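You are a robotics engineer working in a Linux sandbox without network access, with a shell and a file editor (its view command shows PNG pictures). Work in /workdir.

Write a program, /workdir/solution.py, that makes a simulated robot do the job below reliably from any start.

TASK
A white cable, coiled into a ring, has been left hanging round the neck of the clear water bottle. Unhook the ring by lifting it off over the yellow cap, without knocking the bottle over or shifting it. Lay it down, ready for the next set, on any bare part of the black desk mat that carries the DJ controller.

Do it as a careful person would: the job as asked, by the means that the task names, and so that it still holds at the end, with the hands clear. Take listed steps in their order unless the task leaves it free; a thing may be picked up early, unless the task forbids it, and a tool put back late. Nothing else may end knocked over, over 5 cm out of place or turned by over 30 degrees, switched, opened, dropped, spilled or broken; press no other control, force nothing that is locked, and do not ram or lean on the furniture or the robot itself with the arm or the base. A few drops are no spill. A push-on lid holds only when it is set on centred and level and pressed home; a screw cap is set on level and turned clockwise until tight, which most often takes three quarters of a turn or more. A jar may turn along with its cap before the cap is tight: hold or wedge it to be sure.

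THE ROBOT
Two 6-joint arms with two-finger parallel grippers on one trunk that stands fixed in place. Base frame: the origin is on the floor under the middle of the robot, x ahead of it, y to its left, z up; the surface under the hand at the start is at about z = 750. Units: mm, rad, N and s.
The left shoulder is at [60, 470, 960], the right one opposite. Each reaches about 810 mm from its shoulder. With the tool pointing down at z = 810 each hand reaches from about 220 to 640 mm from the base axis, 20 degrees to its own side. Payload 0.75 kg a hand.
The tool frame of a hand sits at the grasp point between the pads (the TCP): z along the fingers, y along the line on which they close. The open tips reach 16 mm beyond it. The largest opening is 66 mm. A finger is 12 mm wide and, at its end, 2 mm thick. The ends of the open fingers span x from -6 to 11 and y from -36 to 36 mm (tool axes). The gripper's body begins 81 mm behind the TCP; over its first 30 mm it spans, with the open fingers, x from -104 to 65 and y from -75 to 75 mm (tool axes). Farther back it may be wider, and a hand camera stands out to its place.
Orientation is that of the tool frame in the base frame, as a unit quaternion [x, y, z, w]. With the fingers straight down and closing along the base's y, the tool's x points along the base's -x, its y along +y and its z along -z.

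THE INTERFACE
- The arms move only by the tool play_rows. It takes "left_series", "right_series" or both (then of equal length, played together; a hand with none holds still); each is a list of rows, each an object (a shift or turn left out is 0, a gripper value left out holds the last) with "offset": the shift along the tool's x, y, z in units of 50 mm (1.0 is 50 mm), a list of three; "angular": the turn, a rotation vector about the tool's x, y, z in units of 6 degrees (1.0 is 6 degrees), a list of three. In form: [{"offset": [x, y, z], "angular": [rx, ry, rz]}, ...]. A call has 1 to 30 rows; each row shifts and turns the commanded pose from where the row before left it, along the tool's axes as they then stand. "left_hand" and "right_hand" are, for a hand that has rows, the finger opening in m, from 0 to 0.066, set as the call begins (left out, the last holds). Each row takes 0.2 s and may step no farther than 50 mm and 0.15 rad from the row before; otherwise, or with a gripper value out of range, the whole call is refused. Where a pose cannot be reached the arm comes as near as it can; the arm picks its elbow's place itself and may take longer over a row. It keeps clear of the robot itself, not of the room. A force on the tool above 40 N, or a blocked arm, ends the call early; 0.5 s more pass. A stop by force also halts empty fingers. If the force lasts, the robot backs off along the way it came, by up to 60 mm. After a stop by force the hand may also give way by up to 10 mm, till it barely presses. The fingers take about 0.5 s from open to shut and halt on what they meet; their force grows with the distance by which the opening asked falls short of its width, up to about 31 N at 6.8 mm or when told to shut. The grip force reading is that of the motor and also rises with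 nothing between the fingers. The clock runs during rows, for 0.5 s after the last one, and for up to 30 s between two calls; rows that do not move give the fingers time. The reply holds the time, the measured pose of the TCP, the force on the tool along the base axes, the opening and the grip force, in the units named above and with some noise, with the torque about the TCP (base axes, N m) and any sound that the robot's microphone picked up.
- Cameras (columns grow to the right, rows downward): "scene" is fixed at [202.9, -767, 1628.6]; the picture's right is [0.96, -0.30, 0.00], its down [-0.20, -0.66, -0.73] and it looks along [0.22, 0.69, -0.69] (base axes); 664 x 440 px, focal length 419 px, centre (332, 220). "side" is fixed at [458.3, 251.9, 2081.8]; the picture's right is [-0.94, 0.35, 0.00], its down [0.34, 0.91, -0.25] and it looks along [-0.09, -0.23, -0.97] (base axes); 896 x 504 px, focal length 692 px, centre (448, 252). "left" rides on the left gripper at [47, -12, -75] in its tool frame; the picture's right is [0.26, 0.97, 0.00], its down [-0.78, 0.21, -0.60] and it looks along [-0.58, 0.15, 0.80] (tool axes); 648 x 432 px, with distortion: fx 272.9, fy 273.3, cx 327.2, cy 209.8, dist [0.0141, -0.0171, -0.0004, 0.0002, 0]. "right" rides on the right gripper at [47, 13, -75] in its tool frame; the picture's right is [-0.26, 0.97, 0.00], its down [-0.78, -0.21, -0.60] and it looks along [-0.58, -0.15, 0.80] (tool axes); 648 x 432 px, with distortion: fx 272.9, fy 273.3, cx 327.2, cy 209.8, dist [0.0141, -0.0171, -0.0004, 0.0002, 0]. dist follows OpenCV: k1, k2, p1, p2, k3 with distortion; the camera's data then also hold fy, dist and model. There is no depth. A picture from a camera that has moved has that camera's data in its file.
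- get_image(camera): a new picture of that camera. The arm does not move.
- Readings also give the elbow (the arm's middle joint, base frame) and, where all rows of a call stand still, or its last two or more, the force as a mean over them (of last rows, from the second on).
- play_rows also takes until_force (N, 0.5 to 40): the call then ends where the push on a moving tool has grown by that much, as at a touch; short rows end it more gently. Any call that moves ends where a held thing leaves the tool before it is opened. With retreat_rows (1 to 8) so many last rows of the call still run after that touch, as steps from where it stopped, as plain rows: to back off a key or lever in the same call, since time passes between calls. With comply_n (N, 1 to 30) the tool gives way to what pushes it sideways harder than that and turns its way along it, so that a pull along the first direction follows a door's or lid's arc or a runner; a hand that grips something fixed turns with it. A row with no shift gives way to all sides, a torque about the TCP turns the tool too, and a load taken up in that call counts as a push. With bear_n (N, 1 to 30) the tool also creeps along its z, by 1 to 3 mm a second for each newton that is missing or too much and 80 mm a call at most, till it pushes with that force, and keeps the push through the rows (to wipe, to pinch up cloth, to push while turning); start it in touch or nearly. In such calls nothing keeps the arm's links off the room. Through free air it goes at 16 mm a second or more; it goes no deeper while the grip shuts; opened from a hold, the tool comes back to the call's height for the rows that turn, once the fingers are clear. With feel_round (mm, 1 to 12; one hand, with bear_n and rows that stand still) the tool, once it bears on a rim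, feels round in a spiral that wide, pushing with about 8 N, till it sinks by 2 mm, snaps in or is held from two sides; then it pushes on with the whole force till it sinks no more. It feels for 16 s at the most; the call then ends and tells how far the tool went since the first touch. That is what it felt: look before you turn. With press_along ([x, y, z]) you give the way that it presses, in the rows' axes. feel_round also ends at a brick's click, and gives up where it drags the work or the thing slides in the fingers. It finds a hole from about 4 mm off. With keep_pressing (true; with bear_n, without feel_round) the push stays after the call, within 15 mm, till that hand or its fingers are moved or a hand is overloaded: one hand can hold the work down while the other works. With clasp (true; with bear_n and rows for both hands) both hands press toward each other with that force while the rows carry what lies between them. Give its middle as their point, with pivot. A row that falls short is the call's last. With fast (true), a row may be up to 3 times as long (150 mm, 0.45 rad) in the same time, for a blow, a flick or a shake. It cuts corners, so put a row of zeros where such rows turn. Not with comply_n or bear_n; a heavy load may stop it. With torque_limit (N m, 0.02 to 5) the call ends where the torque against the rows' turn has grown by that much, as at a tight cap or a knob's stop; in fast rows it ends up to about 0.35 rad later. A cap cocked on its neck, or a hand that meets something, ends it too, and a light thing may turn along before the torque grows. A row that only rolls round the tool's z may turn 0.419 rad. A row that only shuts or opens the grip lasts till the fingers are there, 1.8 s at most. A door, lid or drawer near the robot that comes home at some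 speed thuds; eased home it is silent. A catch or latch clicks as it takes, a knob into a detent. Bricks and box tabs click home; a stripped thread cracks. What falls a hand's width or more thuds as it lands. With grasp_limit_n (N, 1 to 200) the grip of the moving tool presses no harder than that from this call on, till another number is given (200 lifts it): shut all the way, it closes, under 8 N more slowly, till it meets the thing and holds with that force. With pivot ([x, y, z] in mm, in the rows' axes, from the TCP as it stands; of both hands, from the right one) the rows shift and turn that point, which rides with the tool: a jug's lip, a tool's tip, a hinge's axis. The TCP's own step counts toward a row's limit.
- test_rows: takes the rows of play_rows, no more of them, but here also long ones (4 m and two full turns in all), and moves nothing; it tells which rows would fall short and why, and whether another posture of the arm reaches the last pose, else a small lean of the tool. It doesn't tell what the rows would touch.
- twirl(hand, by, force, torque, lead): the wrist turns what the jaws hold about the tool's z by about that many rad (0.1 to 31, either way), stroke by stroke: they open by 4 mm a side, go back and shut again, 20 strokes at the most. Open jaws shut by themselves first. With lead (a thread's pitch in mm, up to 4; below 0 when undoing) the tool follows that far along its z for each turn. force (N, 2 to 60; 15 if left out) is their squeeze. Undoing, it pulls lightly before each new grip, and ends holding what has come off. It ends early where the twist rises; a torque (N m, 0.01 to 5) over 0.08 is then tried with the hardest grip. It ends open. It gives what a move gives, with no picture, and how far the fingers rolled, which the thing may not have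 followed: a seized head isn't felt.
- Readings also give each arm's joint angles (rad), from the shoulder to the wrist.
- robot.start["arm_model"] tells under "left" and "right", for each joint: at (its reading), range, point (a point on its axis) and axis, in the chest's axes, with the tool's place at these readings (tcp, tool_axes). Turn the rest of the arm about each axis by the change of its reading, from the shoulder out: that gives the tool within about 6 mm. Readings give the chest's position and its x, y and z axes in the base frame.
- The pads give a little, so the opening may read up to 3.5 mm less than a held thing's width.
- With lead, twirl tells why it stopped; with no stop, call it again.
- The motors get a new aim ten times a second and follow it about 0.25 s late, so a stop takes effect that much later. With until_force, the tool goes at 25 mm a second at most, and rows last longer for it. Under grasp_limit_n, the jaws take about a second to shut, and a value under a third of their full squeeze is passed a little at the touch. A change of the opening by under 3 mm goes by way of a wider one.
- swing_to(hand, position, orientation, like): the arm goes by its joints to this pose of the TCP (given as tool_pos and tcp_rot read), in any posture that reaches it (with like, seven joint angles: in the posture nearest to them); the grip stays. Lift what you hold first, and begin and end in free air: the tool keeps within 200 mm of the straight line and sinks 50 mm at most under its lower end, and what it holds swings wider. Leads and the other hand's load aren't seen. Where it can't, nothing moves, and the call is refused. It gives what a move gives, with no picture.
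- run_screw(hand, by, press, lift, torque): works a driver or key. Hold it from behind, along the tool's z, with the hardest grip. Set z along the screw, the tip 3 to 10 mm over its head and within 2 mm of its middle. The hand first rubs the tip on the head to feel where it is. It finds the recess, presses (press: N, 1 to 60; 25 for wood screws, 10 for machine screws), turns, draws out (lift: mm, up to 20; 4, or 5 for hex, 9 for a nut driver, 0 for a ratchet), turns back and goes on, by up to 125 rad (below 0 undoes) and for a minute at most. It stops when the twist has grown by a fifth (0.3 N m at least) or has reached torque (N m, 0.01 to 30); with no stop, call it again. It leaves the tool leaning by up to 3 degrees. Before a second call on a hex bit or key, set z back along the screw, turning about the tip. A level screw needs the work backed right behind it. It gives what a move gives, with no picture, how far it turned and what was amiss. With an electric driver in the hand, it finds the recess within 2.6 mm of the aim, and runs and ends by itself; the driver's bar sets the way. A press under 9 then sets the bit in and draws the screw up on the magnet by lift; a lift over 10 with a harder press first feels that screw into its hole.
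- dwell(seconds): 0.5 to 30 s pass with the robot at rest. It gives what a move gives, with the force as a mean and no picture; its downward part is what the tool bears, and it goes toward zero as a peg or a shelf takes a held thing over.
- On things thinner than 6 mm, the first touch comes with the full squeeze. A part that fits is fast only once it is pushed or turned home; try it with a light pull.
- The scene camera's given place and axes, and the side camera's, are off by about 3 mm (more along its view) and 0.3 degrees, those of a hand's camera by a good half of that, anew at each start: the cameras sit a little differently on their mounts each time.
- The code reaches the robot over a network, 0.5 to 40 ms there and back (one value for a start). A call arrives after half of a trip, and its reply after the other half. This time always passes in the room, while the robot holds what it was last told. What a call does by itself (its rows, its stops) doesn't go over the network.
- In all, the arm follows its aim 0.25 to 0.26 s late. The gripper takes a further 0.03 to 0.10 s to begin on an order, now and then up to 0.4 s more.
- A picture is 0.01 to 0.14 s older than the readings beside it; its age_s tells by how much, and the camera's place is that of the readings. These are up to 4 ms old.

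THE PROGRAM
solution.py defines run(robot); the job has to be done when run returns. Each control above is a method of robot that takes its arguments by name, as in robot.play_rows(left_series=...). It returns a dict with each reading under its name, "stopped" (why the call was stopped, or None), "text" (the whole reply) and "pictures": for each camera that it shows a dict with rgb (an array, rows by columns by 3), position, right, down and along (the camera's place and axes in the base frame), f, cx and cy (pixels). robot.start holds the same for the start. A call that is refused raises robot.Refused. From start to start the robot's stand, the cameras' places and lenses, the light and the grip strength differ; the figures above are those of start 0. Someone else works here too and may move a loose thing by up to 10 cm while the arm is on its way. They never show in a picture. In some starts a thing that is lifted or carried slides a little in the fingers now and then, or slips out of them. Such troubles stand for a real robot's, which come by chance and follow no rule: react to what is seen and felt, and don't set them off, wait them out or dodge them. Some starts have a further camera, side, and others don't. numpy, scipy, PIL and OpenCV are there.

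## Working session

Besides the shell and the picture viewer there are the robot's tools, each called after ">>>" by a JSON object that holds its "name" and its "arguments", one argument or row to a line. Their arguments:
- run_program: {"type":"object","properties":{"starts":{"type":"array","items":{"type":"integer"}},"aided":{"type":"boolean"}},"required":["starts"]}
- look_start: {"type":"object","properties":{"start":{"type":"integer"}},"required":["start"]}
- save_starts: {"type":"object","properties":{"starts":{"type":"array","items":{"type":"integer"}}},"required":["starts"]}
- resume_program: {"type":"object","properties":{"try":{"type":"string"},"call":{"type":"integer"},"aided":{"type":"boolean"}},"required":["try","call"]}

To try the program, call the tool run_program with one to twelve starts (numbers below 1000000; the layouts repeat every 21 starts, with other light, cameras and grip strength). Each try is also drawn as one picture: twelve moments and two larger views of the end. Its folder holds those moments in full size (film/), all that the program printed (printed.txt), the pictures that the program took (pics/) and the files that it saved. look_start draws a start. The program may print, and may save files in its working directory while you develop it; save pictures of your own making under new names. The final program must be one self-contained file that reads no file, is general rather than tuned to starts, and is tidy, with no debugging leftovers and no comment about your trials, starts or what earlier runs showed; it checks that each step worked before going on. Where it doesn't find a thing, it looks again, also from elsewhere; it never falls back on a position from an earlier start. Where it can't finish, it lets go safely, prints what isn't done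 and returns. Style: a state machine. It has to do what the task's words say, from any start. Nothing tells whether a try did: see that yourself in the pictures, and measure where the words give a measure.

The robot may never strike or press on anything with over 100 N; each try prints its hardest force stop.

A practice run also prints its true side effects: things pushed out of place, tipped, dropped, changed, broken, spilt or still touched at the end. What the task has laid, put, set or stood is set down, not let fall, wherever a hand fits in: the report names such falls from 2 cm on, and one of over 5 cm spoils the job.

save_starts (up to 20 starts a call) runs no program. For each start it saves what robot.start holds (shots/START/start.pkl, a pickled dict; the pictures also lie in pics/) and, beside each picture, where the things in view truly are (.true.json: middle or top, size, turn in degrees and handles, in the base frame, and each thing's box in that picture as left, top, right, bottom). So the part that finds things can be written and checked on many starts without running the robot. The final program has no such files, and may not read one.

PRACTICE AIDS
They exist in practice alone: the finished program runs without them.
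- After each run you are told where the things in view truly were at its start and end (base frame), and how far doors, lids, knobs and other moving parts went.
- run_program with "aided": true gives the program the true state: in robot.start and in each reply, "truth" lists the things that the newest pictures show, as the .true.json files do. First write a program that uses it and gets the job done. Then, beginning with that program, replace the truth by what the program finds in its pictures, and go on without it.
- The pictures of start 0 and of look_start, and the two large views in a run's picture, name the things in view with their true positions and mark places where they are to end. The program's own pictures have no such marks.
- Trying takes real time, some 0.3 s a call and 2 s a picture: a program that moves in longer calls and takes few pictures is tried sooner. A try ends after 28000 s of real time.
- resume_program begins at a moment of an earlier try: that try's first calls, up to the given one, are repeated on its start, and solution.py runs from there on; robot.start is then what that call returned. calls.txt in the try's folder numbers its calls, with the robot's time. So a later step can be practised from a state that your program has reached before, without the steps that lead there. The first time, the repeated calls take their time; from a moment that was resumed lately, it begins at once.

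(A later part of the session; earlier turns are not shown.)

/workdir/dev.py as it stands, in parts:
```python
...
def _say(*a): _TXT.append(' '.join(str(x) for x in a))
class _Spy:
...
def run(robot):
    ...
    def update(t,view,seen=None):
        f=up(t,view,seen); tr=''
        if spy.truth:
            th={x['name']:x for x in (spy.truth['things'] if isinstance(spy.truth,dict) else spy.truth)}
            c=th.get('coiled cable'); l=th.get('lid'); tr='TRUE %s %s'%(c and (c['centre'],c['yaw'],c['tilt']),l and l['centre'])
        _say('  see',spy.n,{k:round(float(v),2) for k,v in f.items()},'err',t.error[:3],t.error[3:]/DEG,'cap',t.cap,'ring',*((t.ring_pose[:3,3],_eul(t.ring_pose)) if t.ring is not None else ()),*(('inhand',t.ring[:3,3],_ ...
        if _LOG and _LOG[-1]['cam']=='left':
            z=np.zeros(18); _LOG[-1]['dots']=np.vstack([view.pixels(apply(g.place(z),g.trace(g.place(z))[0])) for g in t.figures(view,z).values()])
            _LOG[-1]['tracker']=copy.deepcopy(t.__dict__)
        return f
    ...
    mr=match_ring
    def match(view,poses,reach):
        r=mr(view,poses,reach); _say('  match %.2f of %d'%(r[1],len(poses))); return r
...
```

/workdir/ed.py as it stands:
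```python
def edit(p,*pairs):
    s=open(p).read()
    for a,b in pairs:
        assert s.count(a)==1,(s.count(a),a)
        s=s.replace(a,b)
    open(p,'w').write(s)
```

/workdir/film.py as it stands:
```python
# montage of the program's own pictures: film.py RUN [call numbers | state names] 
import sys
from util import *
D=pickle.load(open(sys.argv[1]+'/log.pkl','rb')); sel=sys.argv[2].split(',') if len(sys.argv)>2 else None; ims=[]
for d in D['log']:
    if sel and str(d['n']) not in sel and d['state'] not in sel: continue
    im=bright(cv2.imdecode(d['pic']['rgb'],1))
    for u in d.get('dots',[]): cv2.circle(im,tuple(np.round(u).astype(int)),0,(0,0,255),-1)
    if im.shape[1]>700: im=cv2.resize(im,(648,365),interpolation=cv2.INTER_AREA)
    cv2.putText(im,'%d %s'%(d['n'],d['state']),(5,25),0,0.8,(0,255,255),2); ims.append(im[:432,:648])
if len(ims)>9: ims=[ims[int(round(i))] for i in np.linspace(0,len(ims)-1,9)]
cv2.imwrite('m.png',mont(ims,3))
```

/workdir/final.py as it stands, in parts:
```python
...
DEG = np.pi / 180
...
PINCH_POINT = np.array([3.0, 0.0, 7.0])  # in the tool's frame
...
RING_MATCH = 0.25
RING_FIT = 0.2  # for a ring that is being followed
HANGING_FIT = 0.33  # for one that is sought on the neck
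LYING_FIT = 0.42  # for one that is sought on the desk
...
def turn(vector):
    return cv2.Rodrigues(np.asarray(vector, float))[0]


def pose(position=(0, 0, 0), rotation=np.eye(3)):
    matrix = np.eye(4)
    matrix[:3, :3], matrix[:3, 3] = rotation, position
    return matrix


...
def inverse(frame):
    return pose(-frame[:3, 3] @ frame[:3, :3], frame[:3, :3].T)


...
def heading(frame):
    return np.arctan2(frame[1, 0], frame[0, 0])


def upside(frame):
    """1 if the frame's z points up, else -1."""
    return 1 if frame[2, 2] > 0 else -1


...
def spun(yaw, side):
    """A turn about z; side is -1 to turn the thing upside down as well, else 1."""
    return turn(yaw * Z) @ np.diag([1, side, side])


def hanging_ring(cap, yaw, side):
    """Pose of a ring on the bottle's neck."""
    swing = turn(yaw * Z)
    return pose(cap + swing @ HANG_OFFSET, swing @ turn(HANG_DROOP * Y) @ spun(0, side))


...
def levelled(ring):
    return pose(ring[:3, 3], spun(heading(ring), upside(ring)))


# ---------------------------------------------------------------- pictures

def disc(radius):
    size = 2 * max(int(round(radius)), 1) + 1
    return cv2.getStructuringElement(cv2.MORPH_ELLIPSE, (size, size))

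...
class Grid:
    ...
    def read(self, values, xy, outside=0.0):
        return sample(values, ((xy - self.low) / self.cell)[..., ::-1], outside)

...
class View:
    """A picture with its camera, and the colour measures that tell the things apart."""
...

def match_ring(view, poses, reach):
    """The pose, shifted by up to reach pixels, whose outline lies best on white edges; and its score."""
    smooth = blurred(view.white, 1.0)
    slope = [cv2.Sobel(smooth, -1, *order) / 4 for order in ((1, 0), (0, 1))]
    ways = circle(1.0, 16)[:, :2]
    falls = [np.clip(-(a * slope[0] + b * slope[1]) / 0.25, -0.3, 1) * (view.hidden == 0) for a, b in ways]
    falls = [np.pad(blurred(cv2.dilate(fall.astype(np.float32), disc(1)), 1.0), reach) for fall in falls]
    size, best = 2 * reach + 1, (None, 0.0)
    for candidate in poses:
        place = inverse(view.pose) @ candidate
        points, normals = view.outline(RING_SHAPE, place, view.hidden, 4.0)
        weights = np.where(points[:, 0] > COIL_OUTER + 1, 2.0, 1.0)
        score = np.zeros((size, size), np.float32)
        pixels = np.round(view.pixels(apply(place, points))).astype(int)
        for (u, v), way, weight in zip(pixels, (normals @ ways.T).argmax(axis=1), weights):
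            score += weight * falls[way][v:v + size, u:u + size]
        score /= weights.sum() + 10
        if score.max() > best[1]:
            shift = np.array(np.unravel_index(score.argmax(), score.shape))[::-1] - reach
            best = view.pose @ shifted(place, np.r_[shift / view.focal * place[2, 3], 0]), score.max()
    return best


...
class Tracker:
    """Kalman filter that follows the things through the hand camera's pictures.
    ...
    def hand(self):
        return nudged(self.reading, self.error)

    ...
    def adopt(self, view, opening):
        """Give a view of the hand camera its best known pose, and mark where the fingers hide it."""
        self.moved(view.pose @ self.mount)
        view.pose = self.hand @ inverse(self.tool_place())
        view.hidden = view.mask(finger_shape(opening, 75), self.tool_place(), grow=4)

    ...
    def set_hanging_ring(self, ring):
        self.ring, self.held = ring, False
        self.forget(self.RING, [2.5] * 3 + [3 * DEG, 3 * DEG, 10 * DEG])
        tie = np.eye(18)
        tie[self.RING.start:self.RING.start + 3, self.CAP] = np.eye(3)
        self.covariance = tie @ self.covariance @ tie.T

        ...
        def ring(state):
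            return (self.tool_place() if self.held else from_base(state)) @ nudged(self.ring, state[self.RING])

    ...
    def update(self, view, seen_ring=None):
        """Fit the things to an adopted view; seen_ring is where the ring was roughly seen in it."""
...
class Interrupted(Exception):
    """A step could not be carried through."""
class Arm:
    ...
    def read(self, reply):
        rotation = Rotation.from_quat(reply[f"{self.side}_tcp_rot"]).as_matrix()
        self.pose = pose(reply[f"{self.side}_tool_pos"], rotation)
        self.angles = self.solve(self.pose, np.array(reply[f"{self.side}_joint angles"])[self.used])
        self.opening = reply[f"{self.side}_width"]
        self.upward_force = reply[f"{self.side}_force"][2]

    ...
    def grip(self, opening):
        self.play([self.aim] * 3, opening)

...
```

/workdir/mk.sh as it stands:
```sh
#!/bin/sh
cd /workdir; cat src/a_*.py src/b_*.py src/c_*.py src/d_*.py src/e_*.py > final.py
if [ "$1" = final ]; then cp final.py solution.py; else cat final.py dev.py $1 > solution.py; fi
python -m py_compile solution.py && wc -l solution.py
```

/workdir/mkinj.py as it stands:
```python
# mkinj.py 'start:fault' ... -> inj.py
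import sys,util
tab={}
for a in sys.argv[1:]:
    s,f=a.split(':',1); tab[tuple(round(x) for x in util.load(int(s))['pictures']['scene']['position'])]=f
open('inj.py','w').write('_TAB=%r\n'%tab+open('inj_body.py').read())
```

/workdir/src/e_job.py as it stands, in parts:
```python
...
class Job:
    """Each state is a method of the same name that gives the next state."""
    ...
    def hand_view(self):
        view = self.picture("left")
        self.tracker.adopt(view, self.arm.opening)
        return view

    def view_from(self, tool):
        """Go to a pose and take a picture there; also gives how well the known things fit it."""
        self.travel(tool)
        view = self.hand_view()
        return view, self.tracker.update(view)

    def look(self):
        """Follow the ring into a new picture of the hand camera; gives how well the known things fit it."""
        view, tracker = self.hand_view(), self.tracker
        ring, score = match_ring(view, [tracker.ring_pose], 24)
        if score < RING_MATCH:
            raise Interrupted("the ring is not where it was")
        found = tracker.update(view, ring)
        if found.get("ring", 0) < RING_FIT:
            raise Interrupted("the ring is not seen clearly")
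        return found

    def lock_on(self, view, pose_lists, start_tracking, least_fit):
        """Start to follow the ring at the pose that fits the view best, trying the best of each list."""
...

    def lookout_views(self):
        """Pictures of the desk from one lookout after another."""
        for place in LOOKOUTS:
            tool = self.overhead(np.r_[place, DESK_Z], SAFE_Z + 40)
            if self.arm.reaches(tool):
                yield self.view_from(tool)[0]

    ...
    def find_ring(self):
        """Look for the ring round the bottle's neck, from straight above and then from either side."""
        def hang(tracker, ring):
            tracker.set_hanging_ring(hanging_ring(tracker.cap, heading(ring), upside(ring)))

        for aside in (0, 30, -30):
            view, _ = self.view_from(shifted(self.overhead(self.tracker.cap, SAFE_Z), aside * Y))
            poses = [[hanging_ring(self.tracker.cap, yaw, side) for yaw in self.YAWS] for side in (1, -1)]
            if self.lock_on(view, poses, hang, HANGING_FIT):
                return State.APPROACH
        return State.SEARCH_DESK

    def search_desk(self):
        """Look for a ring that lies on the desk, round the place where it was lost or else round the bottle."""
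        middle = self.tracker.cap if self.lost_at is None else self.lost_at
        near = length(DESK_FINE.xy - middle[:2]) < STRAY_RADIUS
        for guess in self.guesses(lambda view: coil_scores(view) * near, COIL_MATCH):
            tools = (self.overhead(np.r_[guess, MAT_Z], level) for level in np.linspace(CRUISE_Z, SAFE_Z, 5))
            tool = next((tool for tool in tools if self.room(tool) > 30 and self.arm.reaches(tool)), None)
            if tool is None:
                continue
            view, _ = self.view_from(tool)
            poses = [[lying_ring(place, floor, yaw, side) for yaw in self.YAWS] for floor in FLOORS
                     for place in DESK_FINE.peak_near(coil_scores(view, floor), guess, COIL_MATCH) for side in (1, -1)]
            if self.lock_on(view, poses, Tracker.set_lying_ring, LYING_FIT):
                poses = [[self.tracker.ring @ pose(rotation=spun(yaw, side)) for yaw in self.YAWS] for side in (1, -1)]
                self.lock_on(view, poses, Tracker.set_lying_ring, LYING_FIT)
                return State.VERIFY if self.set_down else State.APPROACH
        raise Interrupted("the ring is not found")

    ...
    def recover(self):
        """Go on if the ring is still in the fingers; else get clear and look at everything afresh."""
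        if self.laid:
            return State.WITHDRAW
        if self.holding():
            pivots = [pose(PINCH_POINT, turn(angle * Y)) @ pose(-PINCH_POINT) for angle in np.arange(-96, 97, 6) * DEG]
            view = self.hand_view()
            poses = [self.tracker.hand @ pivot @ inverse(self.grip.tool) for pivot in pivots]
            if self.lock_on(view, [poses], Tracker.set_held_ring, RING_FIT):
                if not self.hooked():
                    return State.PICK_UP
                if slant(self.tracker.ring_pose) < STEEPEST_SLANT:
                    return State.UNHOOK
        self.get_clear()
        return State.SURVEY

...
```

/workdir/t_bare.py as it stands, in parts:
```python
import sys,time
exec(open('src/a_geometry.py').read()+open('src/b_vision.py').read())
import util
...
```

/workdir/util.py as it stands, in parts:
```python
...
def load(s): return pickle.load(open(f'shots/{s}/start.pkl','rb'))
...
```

```bash
cd /workdir && python - <<'E'
import glob,re,numpy as np,collections
R=collections.defaultdict(list);M=collections.defaultdict(list)
for f in glob.glob('runs/018*/trace.txt')+glob.glob('runs/01[01]*/trace.txt')+glob.glob('runs/00[789]*/trace.txt'):
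    st='';r={};m={}
    for l in open(f):
        if l.startswith('=='): st=l.split()[1]
        if l.startswith('  match') and 'of 1\n' in l: m[st]=min(m.get(st,1),float(l.split()[1]))
        x=re.search(r"'ring': ([\d.]+)",l)
        if x and st!='find_ring': r[st]=min(r.get(st,1),float(x[1]))
    for k in r: R[k].append(r[k])
    for k in m: M[k].append(m[k])
for k in ('approach','grasp','unhook','carry','lay','verify'):
    print(k,len(R[k]),'fit',sorted(R[k])[:5],'mean %.2f sd %.2f'%(np.mean(R[k]),np.std(R[k])),'| match',sorted(M[k])[:5],'mean %.2f sd %.2f'%(np.mean(M[k]),np.std(M[k])))
E
grep -E "^==|see" runs/018_start20505/trace.txt | sed -n '/== approach/,/== carry/p' | sed -E 's/ err.*ring \[/ ring [/' | cut -c1-170; python film.py runs/018_start20505 grasp,unhook
```

```text
approach 51 fit [0.37, 0.37, 0.38, 0.38, 0.38] mean 0.40 sd 0.02 | match [0.44, 0.45, 0.46, 0.46, 0.47] mean 0.50 sd 0.02
grasp 49 fit [0.36, 0.38, 0.38, 0.38, 0.39] mean 0.42 sd 0.02 | match [0.36, 0.36, 0.37, 0.38, 0.38] mean 0.44 sd 0.04
unhook 29 fit [0.27, 0.32, 0.32, 0.32, 0.33] mean 0.37 sd 0.04 | match [0.35, 0.35, 0.35, 0.35, 0.36] mean 0.40 sd 0.04
carry 49 fit [0.34, 0.36, 0.42, 0.42, 0.44] mean 0.53 sd 0.06 | match [0.49, 0.55, 0.57, 0.58, 0.58] mean 0.72 sd 0.08
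lay 49 fit [0.37, 0.41, 0.44, 0.44, 0.46] mean 0.54 sd 0.05 | match [0.65, 0.65, 0.66, 0.66, 0.68] mean 0.77 sd 0.05
verify 48 fit [0.6, 0.65, 0.65, 0.65, 0.65] mean 0.69 sd 0.03 | match [0.79, 0.82, 0.82, 0.83, 0.84] mean 0.86 sd 0.02
== approach call 17 t 34.3
  see 21 {'cap': 0.45, 'ring': 0.44, 'mat': 0.37} ring [425.1 195.4 914.2] [ 2.6 14.9  1.5] 
  see 23 {'cap': 0.37, 'ring': 0.47, 'mat': 0.38} ring [425.3 195.2 914.3] [ 2.4 14.9  5.1] 
  see 25 {'cap': 0.35, 'ring': 0.46, 'mat': 0.37} ring [425.3 195.3 914.3] [ 2.4 15.   5.9] 
  see 27 {'cap': 0.35, 'ring': 0.41, 'mat': 0.43} ring [425.5 195.4 913.9] [ 2.2 15.9  5.9] 
  see 29 {'cap': 0.33, 'ring': 0.39, 'mat': 0.46} ring [425.5 195.5 912.9] [ 2.  16.6  5.5] 
== grasp call 29 t 44.9
  see 32 {'cap': 0.32, 'ring': 0.38, 'mat': 0.42} ring [427.  196.6 913.1] [ 0.8 17.1  4. ] inhand [-57.   -1.2  -9.8] [  1.6  -7.7 179.1] 
== unhook call 32 t 47.9
  see 34 {'cap': 0.35, 'ring': 0.41, 'mat': 0.42} ring [424.8 194.8 924.1] [ 0.5 16.3  3.6] inhand [-56.7  -1.4 -10.2] [  1.7  -7.  178.9] 
  see 36 {'cap': 0.29, 'ring': 0.35, 'mat': 0.43} ring [420.2 195.8 930. ] [ 0.4 13.6  3. ] inhand [-56.5  -1.4 -10.4] [  1.6  -7.  178.8] 
  see 38 {'cap': 0.24, 'ring': 0.31, 'mat': 0.37} ring [419.2 194.8 945.3] [-0.  10.9  2.6] inhand [-56.5  -1.3 -10.3] [  1.6  -6.7 178.9] 
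  see 40 {'cap': 0.31, 'ring': 0.38, 'mat': 0.41} ring [419.7 195.3 958.5] [0.3 7.6 2. ] inhand [-56.6  -1.2 -10.3] [  1.4  -6.5 179. ] 
  see 42 {'cap': 0.44, 'ring': 0.27, 'mat': 0.41} ring [419.7 194.5 971.9] [-0.1  4.5  1.4] inhand [-56.3  -0.9  -9.5] [  1.6  -6.3 179.4] 
  see 44 {'cap': 0.34, 'ring': 0.3, 'mat': 0.39} ring [419.5 195.3 986.5] [-0.2  1.6  0.7] inhand [-56.4  -0.7  -9.3] [  1.7  -6.6 179.7] 
  see 46 {'cap': 0.24, 'ring': 0.34, 'mat': 0.35} ring [ 418.9  194.9 1002.6] [-0.3  0.4  0.1] inhand [-56.4  -0.7  -9.2] [  1.9  -6.8 179.8] 
== carry call 46 t 57.7
```

View /workdir/m.png

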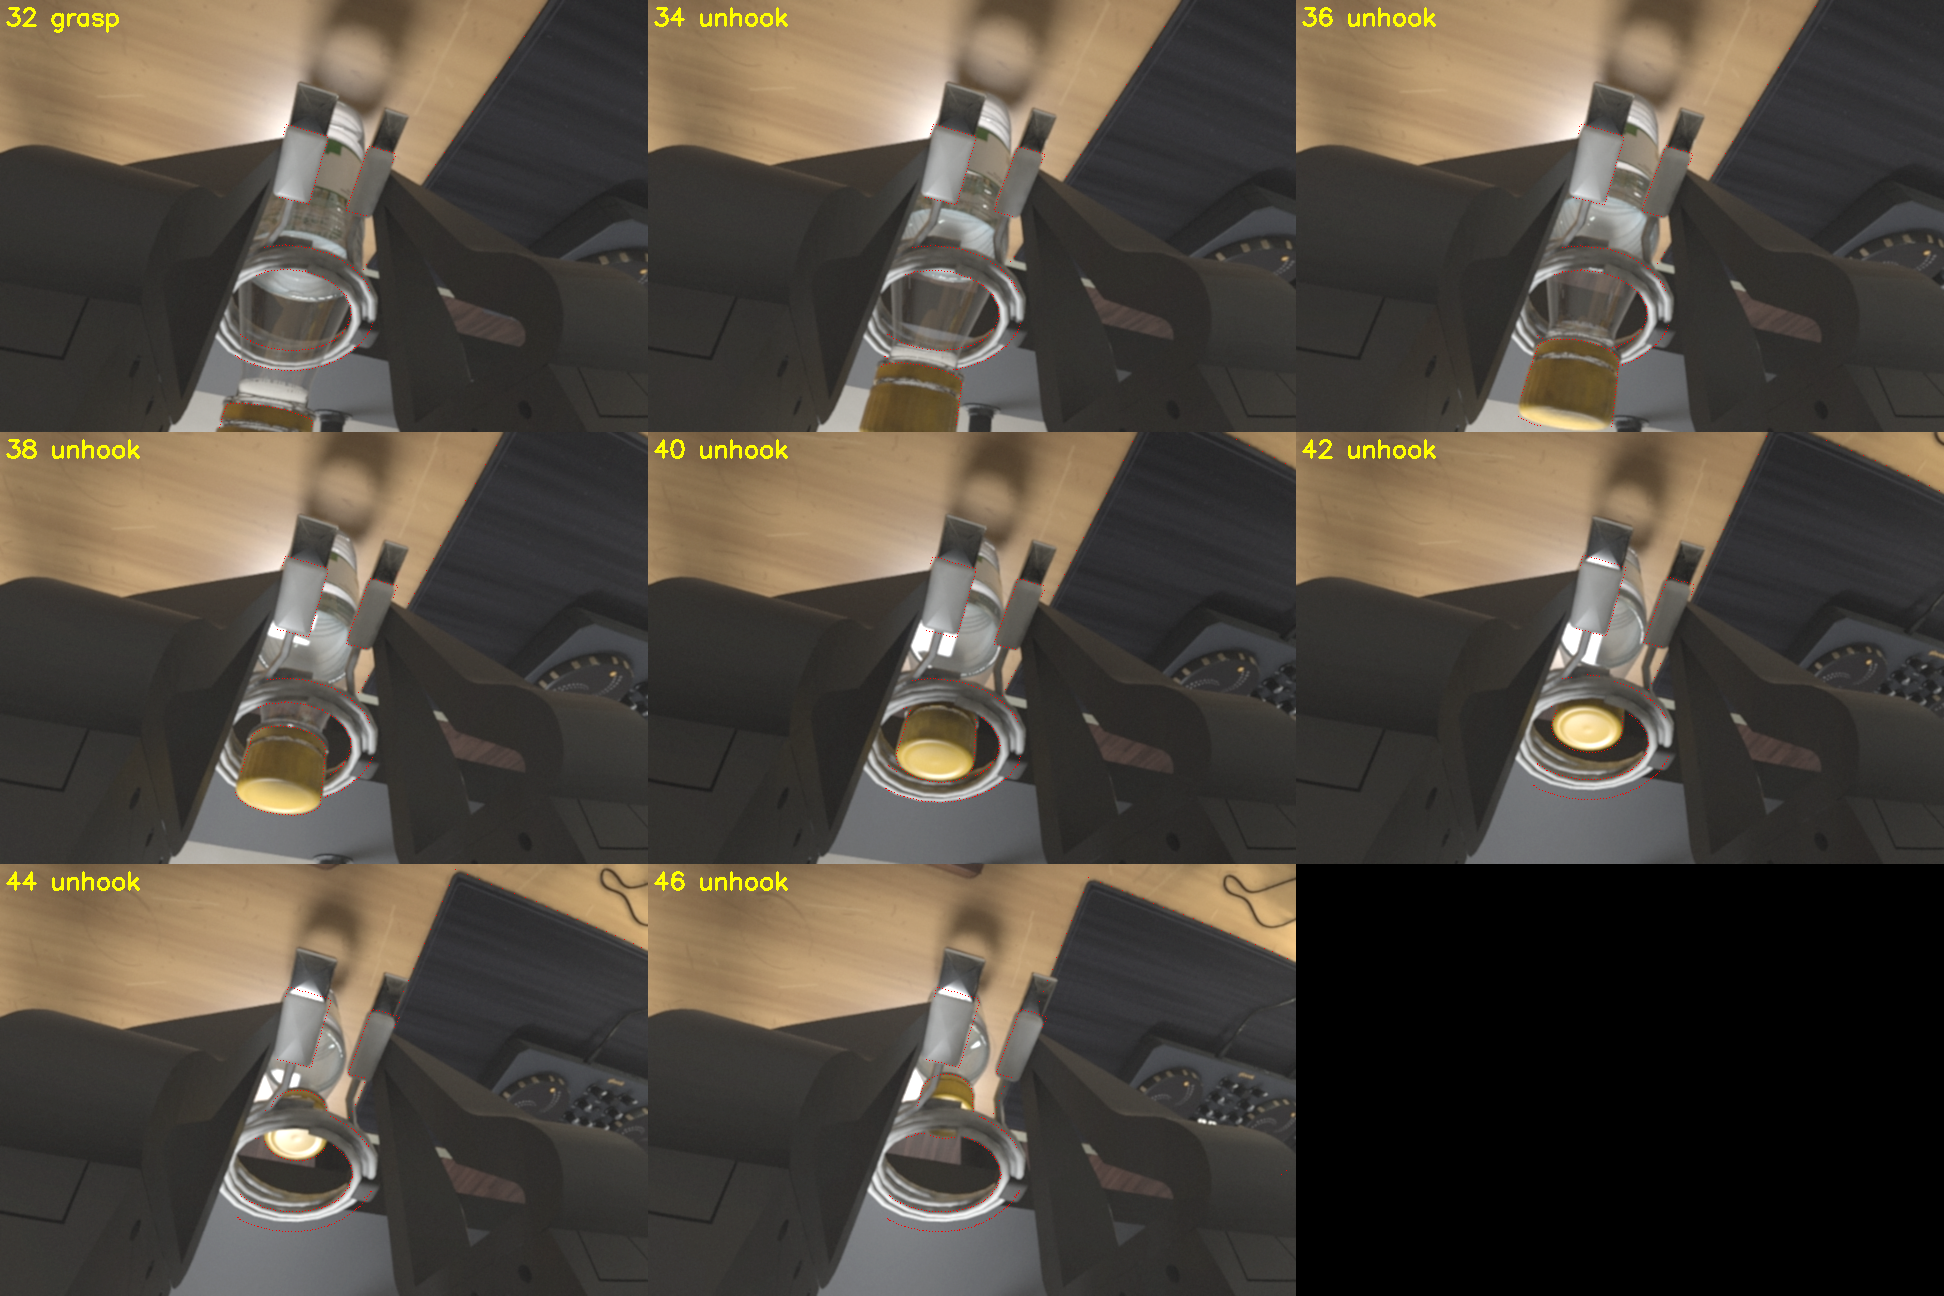

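```bash
cd /workdir && cat > t_pivot.py <<'E'
import pickle,glob,sys,numpy as np,time
from multiprocessing import Pool
from final import *
np.set_printoptions(suppress=True,precision=0,linewidth=220)
def piv(t,angles): return [t.hand@pose(PINCH_POINT,turn(a*DEG*Y))@pose(-PINCH_POINT)@t.ring for a in angles]
def ang(t): return Rotation.from_matrix(t.ring[:3,:3]).as_euler('ZYX',degrees=True)[1]
def one(r):
    D=pickle.load(open(r+'/log.pkl','rb')); L=[d for d in D['log'] if d.get('tracker') and d['tracker']['held']]
    if not L: return ''
    out=r[5:]
    for mode in MODES:
        t=Tracker.__new__(Tracker); t.__dict__.update(copy.deepcopy(L[0]['tracker'])); A=[ang(t)];Fs=[]
        for d in L[1:]:
            p=dict(d['pic']); p['rgb']=cv2.imdecode(p['rgb'],1); v=View(p); t.adopt(v,d['read']['left_width'])
            if mode=='old': ring,s=match_ring(v,[t.ring_pose],24); f=t.update(v,ring)['ring']
            elif mode=='match': ring,s=match_ring(v,piv(t,range(-8,25,4)),8); f=t.update(v,ring)['ring']
            elif mode=='multi':
                best=None
                for a in (0,-5,5,-10,10,-15,15):
                    u=copy.deepcopy(t); ring,s=match_ring(v,piv(t,[a]),8); f=u.update(copy.copy(v),ring)['ring']
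                    if best is None or f-0.002*abs(a)>best[0]: best=(f-0.002*abs(a),f,u)
                _,f,t=best
            A.append(ang(t)); Fs.append(f)
        out+='\n   %-6s'%mode+str(np.array(A))+' fit '+str(100*np.array(Fs))
    return out
MODES=sys.argv[2].split(',')
if __name__=='__main__':
    cv2.setNumThreads(1)
    with Pool(4) as P: print('\n'.join(P.map(one,sorted(sum((glob.glob(a) for a in sys.argv[1].split(',')),[])))))
E
OMP_NUM_THREADS=1 OPENBLAS_NUM_THREADS=1 python t_pivot.py 'runs/018_start20[1358]*,runs/018_start21212' old,match,multi
```

```text
018_start20101
   old   [-7. -7. -6. -6. -6. -6. -6. -6. -6. -6. -7.] fit [46. 44. 47. 47. 47. 47. 50. 59. 60. 60.]
   match [-7. -9. -7. -6. -6. -6. -6. -6. -6. -6. -7.] fit [45. 44. 48. 47. 46. 48. 51. 59. 60. 60.]
   multi [-7. -7. -6. -6. -6. -6. -6. -6. -6. -6. -7.] fit [46. 44. 47. 47. 47. 47. 50. 59. 60. 60.]
018_start20303
   old   [ -8.  -8. -10.  -8.  -7.  -7.  -7.  -7.  -4.  -4.  -4.] fit [38. 36. 32. 40. 32. 33. 33. 46. 46. 46.]
   match [ -8.  -8. -10.  -8.  -7.  -3.  -3.  -3.   0.   1.   1.] fit [38. 36. 32. 40. 43. 47. 46. 55. 58. 59.]
   multi [ -8.  -8. -10.  -8.  -7.  -3.  -3.  -3.   0.   1.   1.] fit [38. 37. 32. 40. 41. 46. 46. 55. 58. 59.]
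018_start20505
   old   [-8. -7. -7. -7. -6. -6. -7. -7. -4. -4. -5. -5.] fit [41. 35. 31. 38. 27. 30. 34. 34. 37. 39. 42.]
   match [-8. -7. -7. -7. -6. -3. -3. -3. -0. -0. -1. -0.] fit [41. 35. 31. 38. 42. 44. 46. 49. 49. 49. 52.]
   multi [-8. -7. -7. -7. -6. -3. -3. -3. -0. -0. -1. -0.] fit [41. 35. 31. 38. 42. 44. 46. 49. 50. 49. 52.]
018_start20808
   old   [-7. -6. -6. -6. -6. -6. -6. -6. -3. -3. -3.] fit [43. 39. 40. 45. 46. 46. 48. 36. 52. 54.]
   match [-7. -6. -6. -6. -6. -6. -6. -6. -3. -3. -3.] fit [43. 39. 40. 45. 46. 46. 48. 51. 51. 53.]
   multi [-7. -6. -6. -6. -6. -6. -6. -6. -3. -3. -3.] fit [43. 39. 43. 45. 45. 47. 49. 51. 52. 54.]
018_start21212
   old   [-7. -7. -7. -7. -3. -3. -3. -3. -1. -1. -1. -1.] fit [44. 40. 37. 42. 45. 46. 48. 55. 55. 56. 59.]
   match [-7. -7. -7. -7. -3. -3. -3. -3. -1. -1. -1. -1.] fit [44. 40. 37. 41. 46. 46. 48. 55. 56. 56. 58.]
   multi [-7. -7. -7. -7. -3. -3. -3. -3. -1. -1. -1. -1.] fit [44. 40. 37. 42. 45. 46. 48. 55. 55. 56. 59.]
```

```bash
cd /workdir && python - <<'E'
from ed import edit
edit('t_pivot.py',("            elif mode=='multi':","            elif mode[0]=='r': ring,s=match_ring(v,piv(t,range(-24,25,4)),int(mode[1:])); f=t.update(v,ring)['ring']\n            elif mode=='multi':"),
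("        out+='\\n   %-6s'%mode+str(np.array(A))+' fit '+str(100*np.array(Fs))","        out+=' | %s min %.2f mean %.2f back %.1f tot %.0f'%(mode,min(Fs),np.mean(Fs),np.diff(A).min(),A[-1]-A[0])"))
E
OMP_NUM_THREADS=1 OPENBLAS_NUM_THREADS=1 python t_pivot.py 'runs/018*,runs/011*,runs/010*' old,r10,r24
```

```text
010_start124 | old min 0.39 mean 0.48 back -0.4 tot 3 | r10 min 0.39 mean 0.48 back -0.4 tot 3 | r24 min 0.39 mean 0.48 back -0.4 tot 3
010_start125 | old min 0.33 mean 0.44 back -0.2 tot 1 | r10 min 0.33 mean 0.44 back -0.2 tot 1 | r24 min 0.33 mean 0.44 back -0.2 tot 1
010_start126 | old min 0.39 mean 0.50 back -0.3 tot 1 | r10 min 0.38 mean 0.51 back -3.2 tot 0 | r24 min 0.38 mean 0.51 back -3.2 tot 0
011_start1001 | old min 0.38 mean 0.50 back -0.3 tot 1 | r10 min 0.38 mean 0.50 back -0.3 tot 1 | r24 min 0.38 mean 0.50 back -0.3 tot 1
011_start10010 | old min 0.36 mean 0.47 back -0.3 tot 1 | r10 min 0.33 mean 0.47 back -2.7 tot 1 | r24 min 0.28 mean 0.45 back -8.2 tot 1
011_start11011 | old min 0.39 mean 0.48 back -0.3 tot 7 | r10 min 0.39 mean 0.48 back -0.3 tot 7 | r24 min 0.39 mean 0.48 back -0.3 tot 7
011_start12012 | old min 0.40 mean 0.46 back -0.3 tot 1 | r10 min 0.40 mean 0.46 back -0.3 tot 1 | r24 min 0.40 mean 0.46 back -0.3 tot 1
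011_start2002 | old min 0.39 mean 0.47 back -0.2 tot 0 | r10 min 0.39 mean 0.47 back -0.2 tot 0 | r24 min 0.39 mean 0.47 back -0.2 tot 0
011_start3003 | old min 0.36 mean 0.50 back -0.1 tot 1 | r10 min 0.36 mean 0.50 back -0.1 tot 1 | r24 min 0.36 mean 0.50 back -0.1 tot 1
011_start4004 | old min 0.32 mean 0.46 back -0.2 tot 2 | r10 min 0.32 mean 0.46 back -0.2 tot 2 | r24 min 0.32 mean 0.46 back -0.2 tot 2
011_start5005 | old min 0.37 mean 0.46 back -0.3 tot 1 | r10 min 0.37 mean 0.46 back -0.3 tot 1 | r24 min 0.37 mean 0.46 back -0.3 tot 1
011_start6006 | old min 0.39 mean 0.47 back -0.4 tot 2 | r10 min 0.39 mean 0.47 back -0.4 tot 2 | r24 min 0.39 mean 0.47 back -0.4 tot 2
011_start7007 | old min 0.32 mean 0.45 back -0.2 tot 2 | r10 min 0.32 mean 0.45 back -0.2 tot 2 | r24 min 0.32 mean 0.45 back -0.2 tot 2
011_start8008 | old min 0.38 mean 0.48 back -0.1 tot 1 | r10 min 0.38 mean 0.48 back -0.1 tot 1 | r24 min 0.38 mean 0.48 back -0.1 tot 1
011_start9009 | old min 0.41 mean 0.50 back -0.2 tot 1 | r10 min 0.41 mean 0.50 back -0.2 tot 1 | r24 min 0.41 mean 0.50 back -0.2 tot 1
018_start20101 | old min 0.44 mean 0.51 back -0.2 tot 0 | r10 min 0.44 mean 0.51 back -2.2 tot 0 | r24 min 0.44 mean 0.51 back -2.2 tot 0
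018_start20202 | old min 0.37 mean 0.48 back -0.2 tot 1 | r10 min 0.37 mean 0.48 back -0.2 tot 1 | r24 min 0.37 mean 0.48 back -0.2 tot 1
018_start20303 | old min 0.32 mean 0.38 back -1.4 tot 5 | r10 min 0.32 mean 0.45 back -1.4 tot 9 | r24 min 0.32 mean 0.45 back -1.4 tot 9
018_start20404 | old min 0.42 mean 0.50 back -0.2 tot 1 | r10 min 0.42 mean 0.50 back -0.2 tot 1 | r24 min 0.42 mean 0.50 back -0.2 tot 1
018_start20505 | old min 0.27 mean 0.35 back -0.8 tot 2 | r10 min 0.31 mean 0.43 back -0.0 tot 7 | r24 min 0.31 mean 0.43 back -0.0 tot 7
018_start20606 | old min 0.38 mean 0.49 back -0.2 tot 1 | r10 min 0.38 mean 0.49 back -0.2 tot 1 | r24 min 0.38 mean 0.49 back -0.2 tot 1
018_start20707 | old min 0.40 mean 0.49 back -0.4 tot 2 | r10 min 0.40 mean 0.49 back -0.4 tot 2 | r24 min 0.40 mean 0.49 back -0.4 tot 2
018_start20808 | old min 0.36 mean 0.45 back -0.2 tot 5 | r10 min 0.39 mean 0.46 back -0.2 tot 5 | r24 min 0.39 mean 0.46 back -0.2 tot 5
018_start20909 | old min 0.33 mean 0.42 back -0.1 tot 2 | r10 min 0.32 mean 0.42 back -2.1 tot 2 | r24 min 0.32 mean 0.42 back -2.1 tot 2
018_start21010 | old min 0.35 mean 0.46 back -0.3 tot 1 | r10 min 0.35 mean 0.46 back -2.0 tot 0 | r24 min 0.35 mean 0.46 back -2.0 tot 0
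018_start21111 | old min 0.35 mean 0.44 back -0.2 tot 3 | r10 min 0.35 mean 0.44 back -0.2 tot 3 | r24 min 0.35 mean 0.44 back -0.2 tot 3
018_start21212 | old min 0.37 mean 0.48 back -0.2 tot 6 | r10 min 0.37 mean 0.48 back -0.2 tot 6 | r24 min 0.37 mean 0.48 back -0.2 tot 6
```

```bash
cd /workdir && python - <<'E'
from ed import edit
s=open('src/e_job.py').read()
a=s.index("    def look(self):"); b=s.index("    def lookout_views(self):")
s=s[:a]+'''    def lock_on(self, view, pose_lists, least_fit, restart=lambda tracker, ring: None):
        """Take the ring to be where it fits the view best, trying the best match of each list of poses.

        Gives how well the known things then fit, or None if the ring is not seen.
        """
        best, best_fit = None, least_fit
        for poses in pose_lists:
            ring, score = match_ring(view, poses)
            if score > RING_MATCH:
                tracker = copy.deepcopy(self.tracker)
                restart(tracker, ring)
                fit = tracker.update(copy.copy(view), ring).get("ring", 0)
                if fit > best_fit:
                    best, best_fit = ring, fit
        if best is None:
            return None
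        restart(self.tracker, best)
        return self.tracker.update(view, best)

    def look(self):
        """Follow the ring into a new picture of the hand camera; gives how well the known things fit it."""
        view, tracker = self.hand_view(), self.tracker
        slips = [pivoted(tracker.hand, tracker.ring, 24)] if tracker.held else []
        found = self.lock_on(view, [[tracker.ring_pose], *slips], RING_FIT)
        if not found:
            raise Interrupted("the ring is not seen where it was")
        return found

'''+s[b:]
open('src/e_job.py','w').write(s)
edit('src/e_job.py',
("self.lock_on(view, poses, hang, HANGING_FIT)","self.lock_on(view, poses, HANGING_FIT, hang)"),
("            if self.lock_on(view, poses, Tracker.set_lying_ring, LYING_FIT):","            if self.lock_on(view, poses, LYING_FIT, Tracker.set_lying_ring):"),
("                self.lock_on(view, poses, Tracker.set_lying_ring, LYING_FIT)","                self.lock_on(view, poses, LYING_FIT, Tracker.set_lying_ring)"),
('''            pivots = [pose(PINCH_POINT, turn(angle * Y)) @ pose(-PINCH_POINT) for angle in np.arange(-96, 97, 6) * DEG]
            view = self.hand_view()
            poses = [self.tracker.hand @ pivot @ inverse(self.grip.tool) for pivot in pivots]
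            if self.lock_on(view, [poses], Tracker.set_held_ring, RING_FIT):
''','''            view = self.hand_view()
            poses = pivoted(self.tracker.hand, inverse(self.grip.tool), 96)
            if self.lock_on(view, [poses], RING_FIT, Tracker.set_held_ring):
'''))
edit('src/a_geometry.py',('''    return pose(ring[:3, 3], spun(heading(ring), upside(ring)))
''','''    return pose(ring[:3, 3], spun(heading(ring), upside(ring)))


def pivoted(hand, ring, degrees):
    """Poses that a ring, given in the tool's frame, takes as it pivots between the pads by up to so many degrees."""
    angles = np.arange(-degrees, degrees + 1, 4) * DEG
    return [hand @ pose(PINCH_POINT, turn(angle * Y)) @ pose(-PINCH_POINT) @ ring for angle in angles]
'''))
edit('src/b_vision.py',("def match_ring(view, poses, reach):","def match_ring(view, poses, reach=24):"))
edit('dev.py',("def match(view,poses,reach):","def match(view,poses,reach=24):"),
("        f=up(t,view,seen); tr=''\n","        f=up(t,view,seen); tr=''\n        if t is not job.tracker:\n            _say('  try %.2f'%f.get('ring',0)); return f\n"))
edit('t_pivot.py',("            elif mode=='multi':","            elif mode=='new':\n                j=Job.__new__(Job); j.tracker=t; f=j.lock_on(v,[[t.ring_pose],pivoted(t.hand,t.ring,24)],RING_FIT)['ring']\n            elif mode=='multi':"))
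E
./mk.sh; awk 'length>120{print FILENAME": "FNR": "length}' src/*.py
OMP_NUM_THREADS=1 OPENBLAS_NUM_THREADS=1 python t_pivot.py 'runs/018*,runs/011*,runs/010*' new | awk '{printf "%s %s %s %s %s; ", $1,$5,$7,$9,$11} END{print ""}'
cat > t_hang.py <<'E'
import pickle,glob,sys,numpy as np
from multiprocessing import Pool
import final
from final import *
def one(r):
    D=pickle.load(open(r+'/log.pkl','rb')); L=D['log']; i=[k for k,d in enumerate(L) if d['state']=='find_ring'][0]; d=L[i]
    t=Tracker.__new__(Tracker); t.__dict__.update(copy.deepcopy(L[i-1]['tracker']))
    p=dict(d['pic']); p['rgb']=cv2.imdecode(p['rgb'],1); v=View(p); t.adopt(v,66); t.update(v)
    j=Job.__new__(Job); j.tracker=t
    f=j.lock_on(v,[[hanging_ring(t.cap,y,s) for y in Job.YAWS] for s in (1,-1)],HANGING_FIT,lambda t,r:t.set_hanging_ring(hanging_ring(t.cap,heading(r),upside(r))))
    return '%.2f/%.0f/%d'%(f['ring'],heading(t.ring)/DEG,upside(t.ring))
if __name__=='__main__':
    cv2.setNumThreads(1)
    with Pool(4) as P: print(*P.map(one,sorted(glob.glob('runs/01[018]*'))))
E
OMP_NUM_THREADS=1 OPENBLAS_NUM_THREADS=1 python t_hang.py
```

```text
1382 solution.py
010_start124 0.39 0.48 -0.4 3; 010_start125 0.33 0.44 -0.2 1; 010_start126 0.38 0.51 -3.2 0; 011_start1001 0.38 0.50 -0.3 1; 011_start10010 0.36 0.47 -0.3 1; 011_start11011 0.39 0.48 -0.3 7; 011_start12012 0.40 0.46 -0.3 1; 011_start2002 0.39 0.47 -0.2 0; 011_start3003 0.36 0.50 -0.1 1; 011_start4004 0.32 0.46 -0.2 2; 011_start5005 0.37 0.46 -0.3 1; 011_start6006 0.39 0.47 -0.4 2; 011_start7007 0.32 0.45 -0.2 2; 011_start8008 0.38 0.48 -0.1 1; 011_start9009 0.41 0.50 -0.2 1; 018_start20101 0.44 0.51 -0.2 0; 018_start20202 0.37 0.48 -0.2 1; 018_start20303 0.32 0.45 -1.4 9; 018_start20404 0.42 0.50 -0.2 1; 018_start20505 0.31 0.43 -0.0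 7; 018_start20606 0.38 0.49 -0.2 1; 018_start20707 0.40 0.49 -0.4 2; 018_start20808 0.39 0.46 -0.2 5; 018_start20909 0.33 0.42 -0.1 2; 018_start21010 0.35 0.46 -0.3 1; 018_start21111 0.35 0.44 -0.2 3; 018_start21212 0.37 0.48 -0.2 6; 
0.57/2/1 0.51/3/1 0.58/2/1 0.56/2/1 0.57/2/1 0.54/2/1 0.54/2/1 0.57/2/1 0.56/2/1 0.54/2/1 0.54/2/1 0.54/2/1 0.57/2/1 0.57/2/1 0.56/2/1 0.59/2/1 0.57/2/1 0.55/2/1 0.57/3/1 0.52/3/1 0.57/2/1 0.58/2/1 0.54/2/1 0.54/2/1 0.55/2/1 0.56/3/1 0.56/3/1
```

```bash
cd /workdir && python mkinj.py '33:drop,unhook,4' '34:loose,unhook,3,3' '35:stop,unhook,2+noside' '36:moved,approach,2,40,-50' '37:missgrasp+drop,lay,1' '38:stop,lay,1+setbacks,1' && ./mk.sh inj.py
```

```text
1430 solution.py
```

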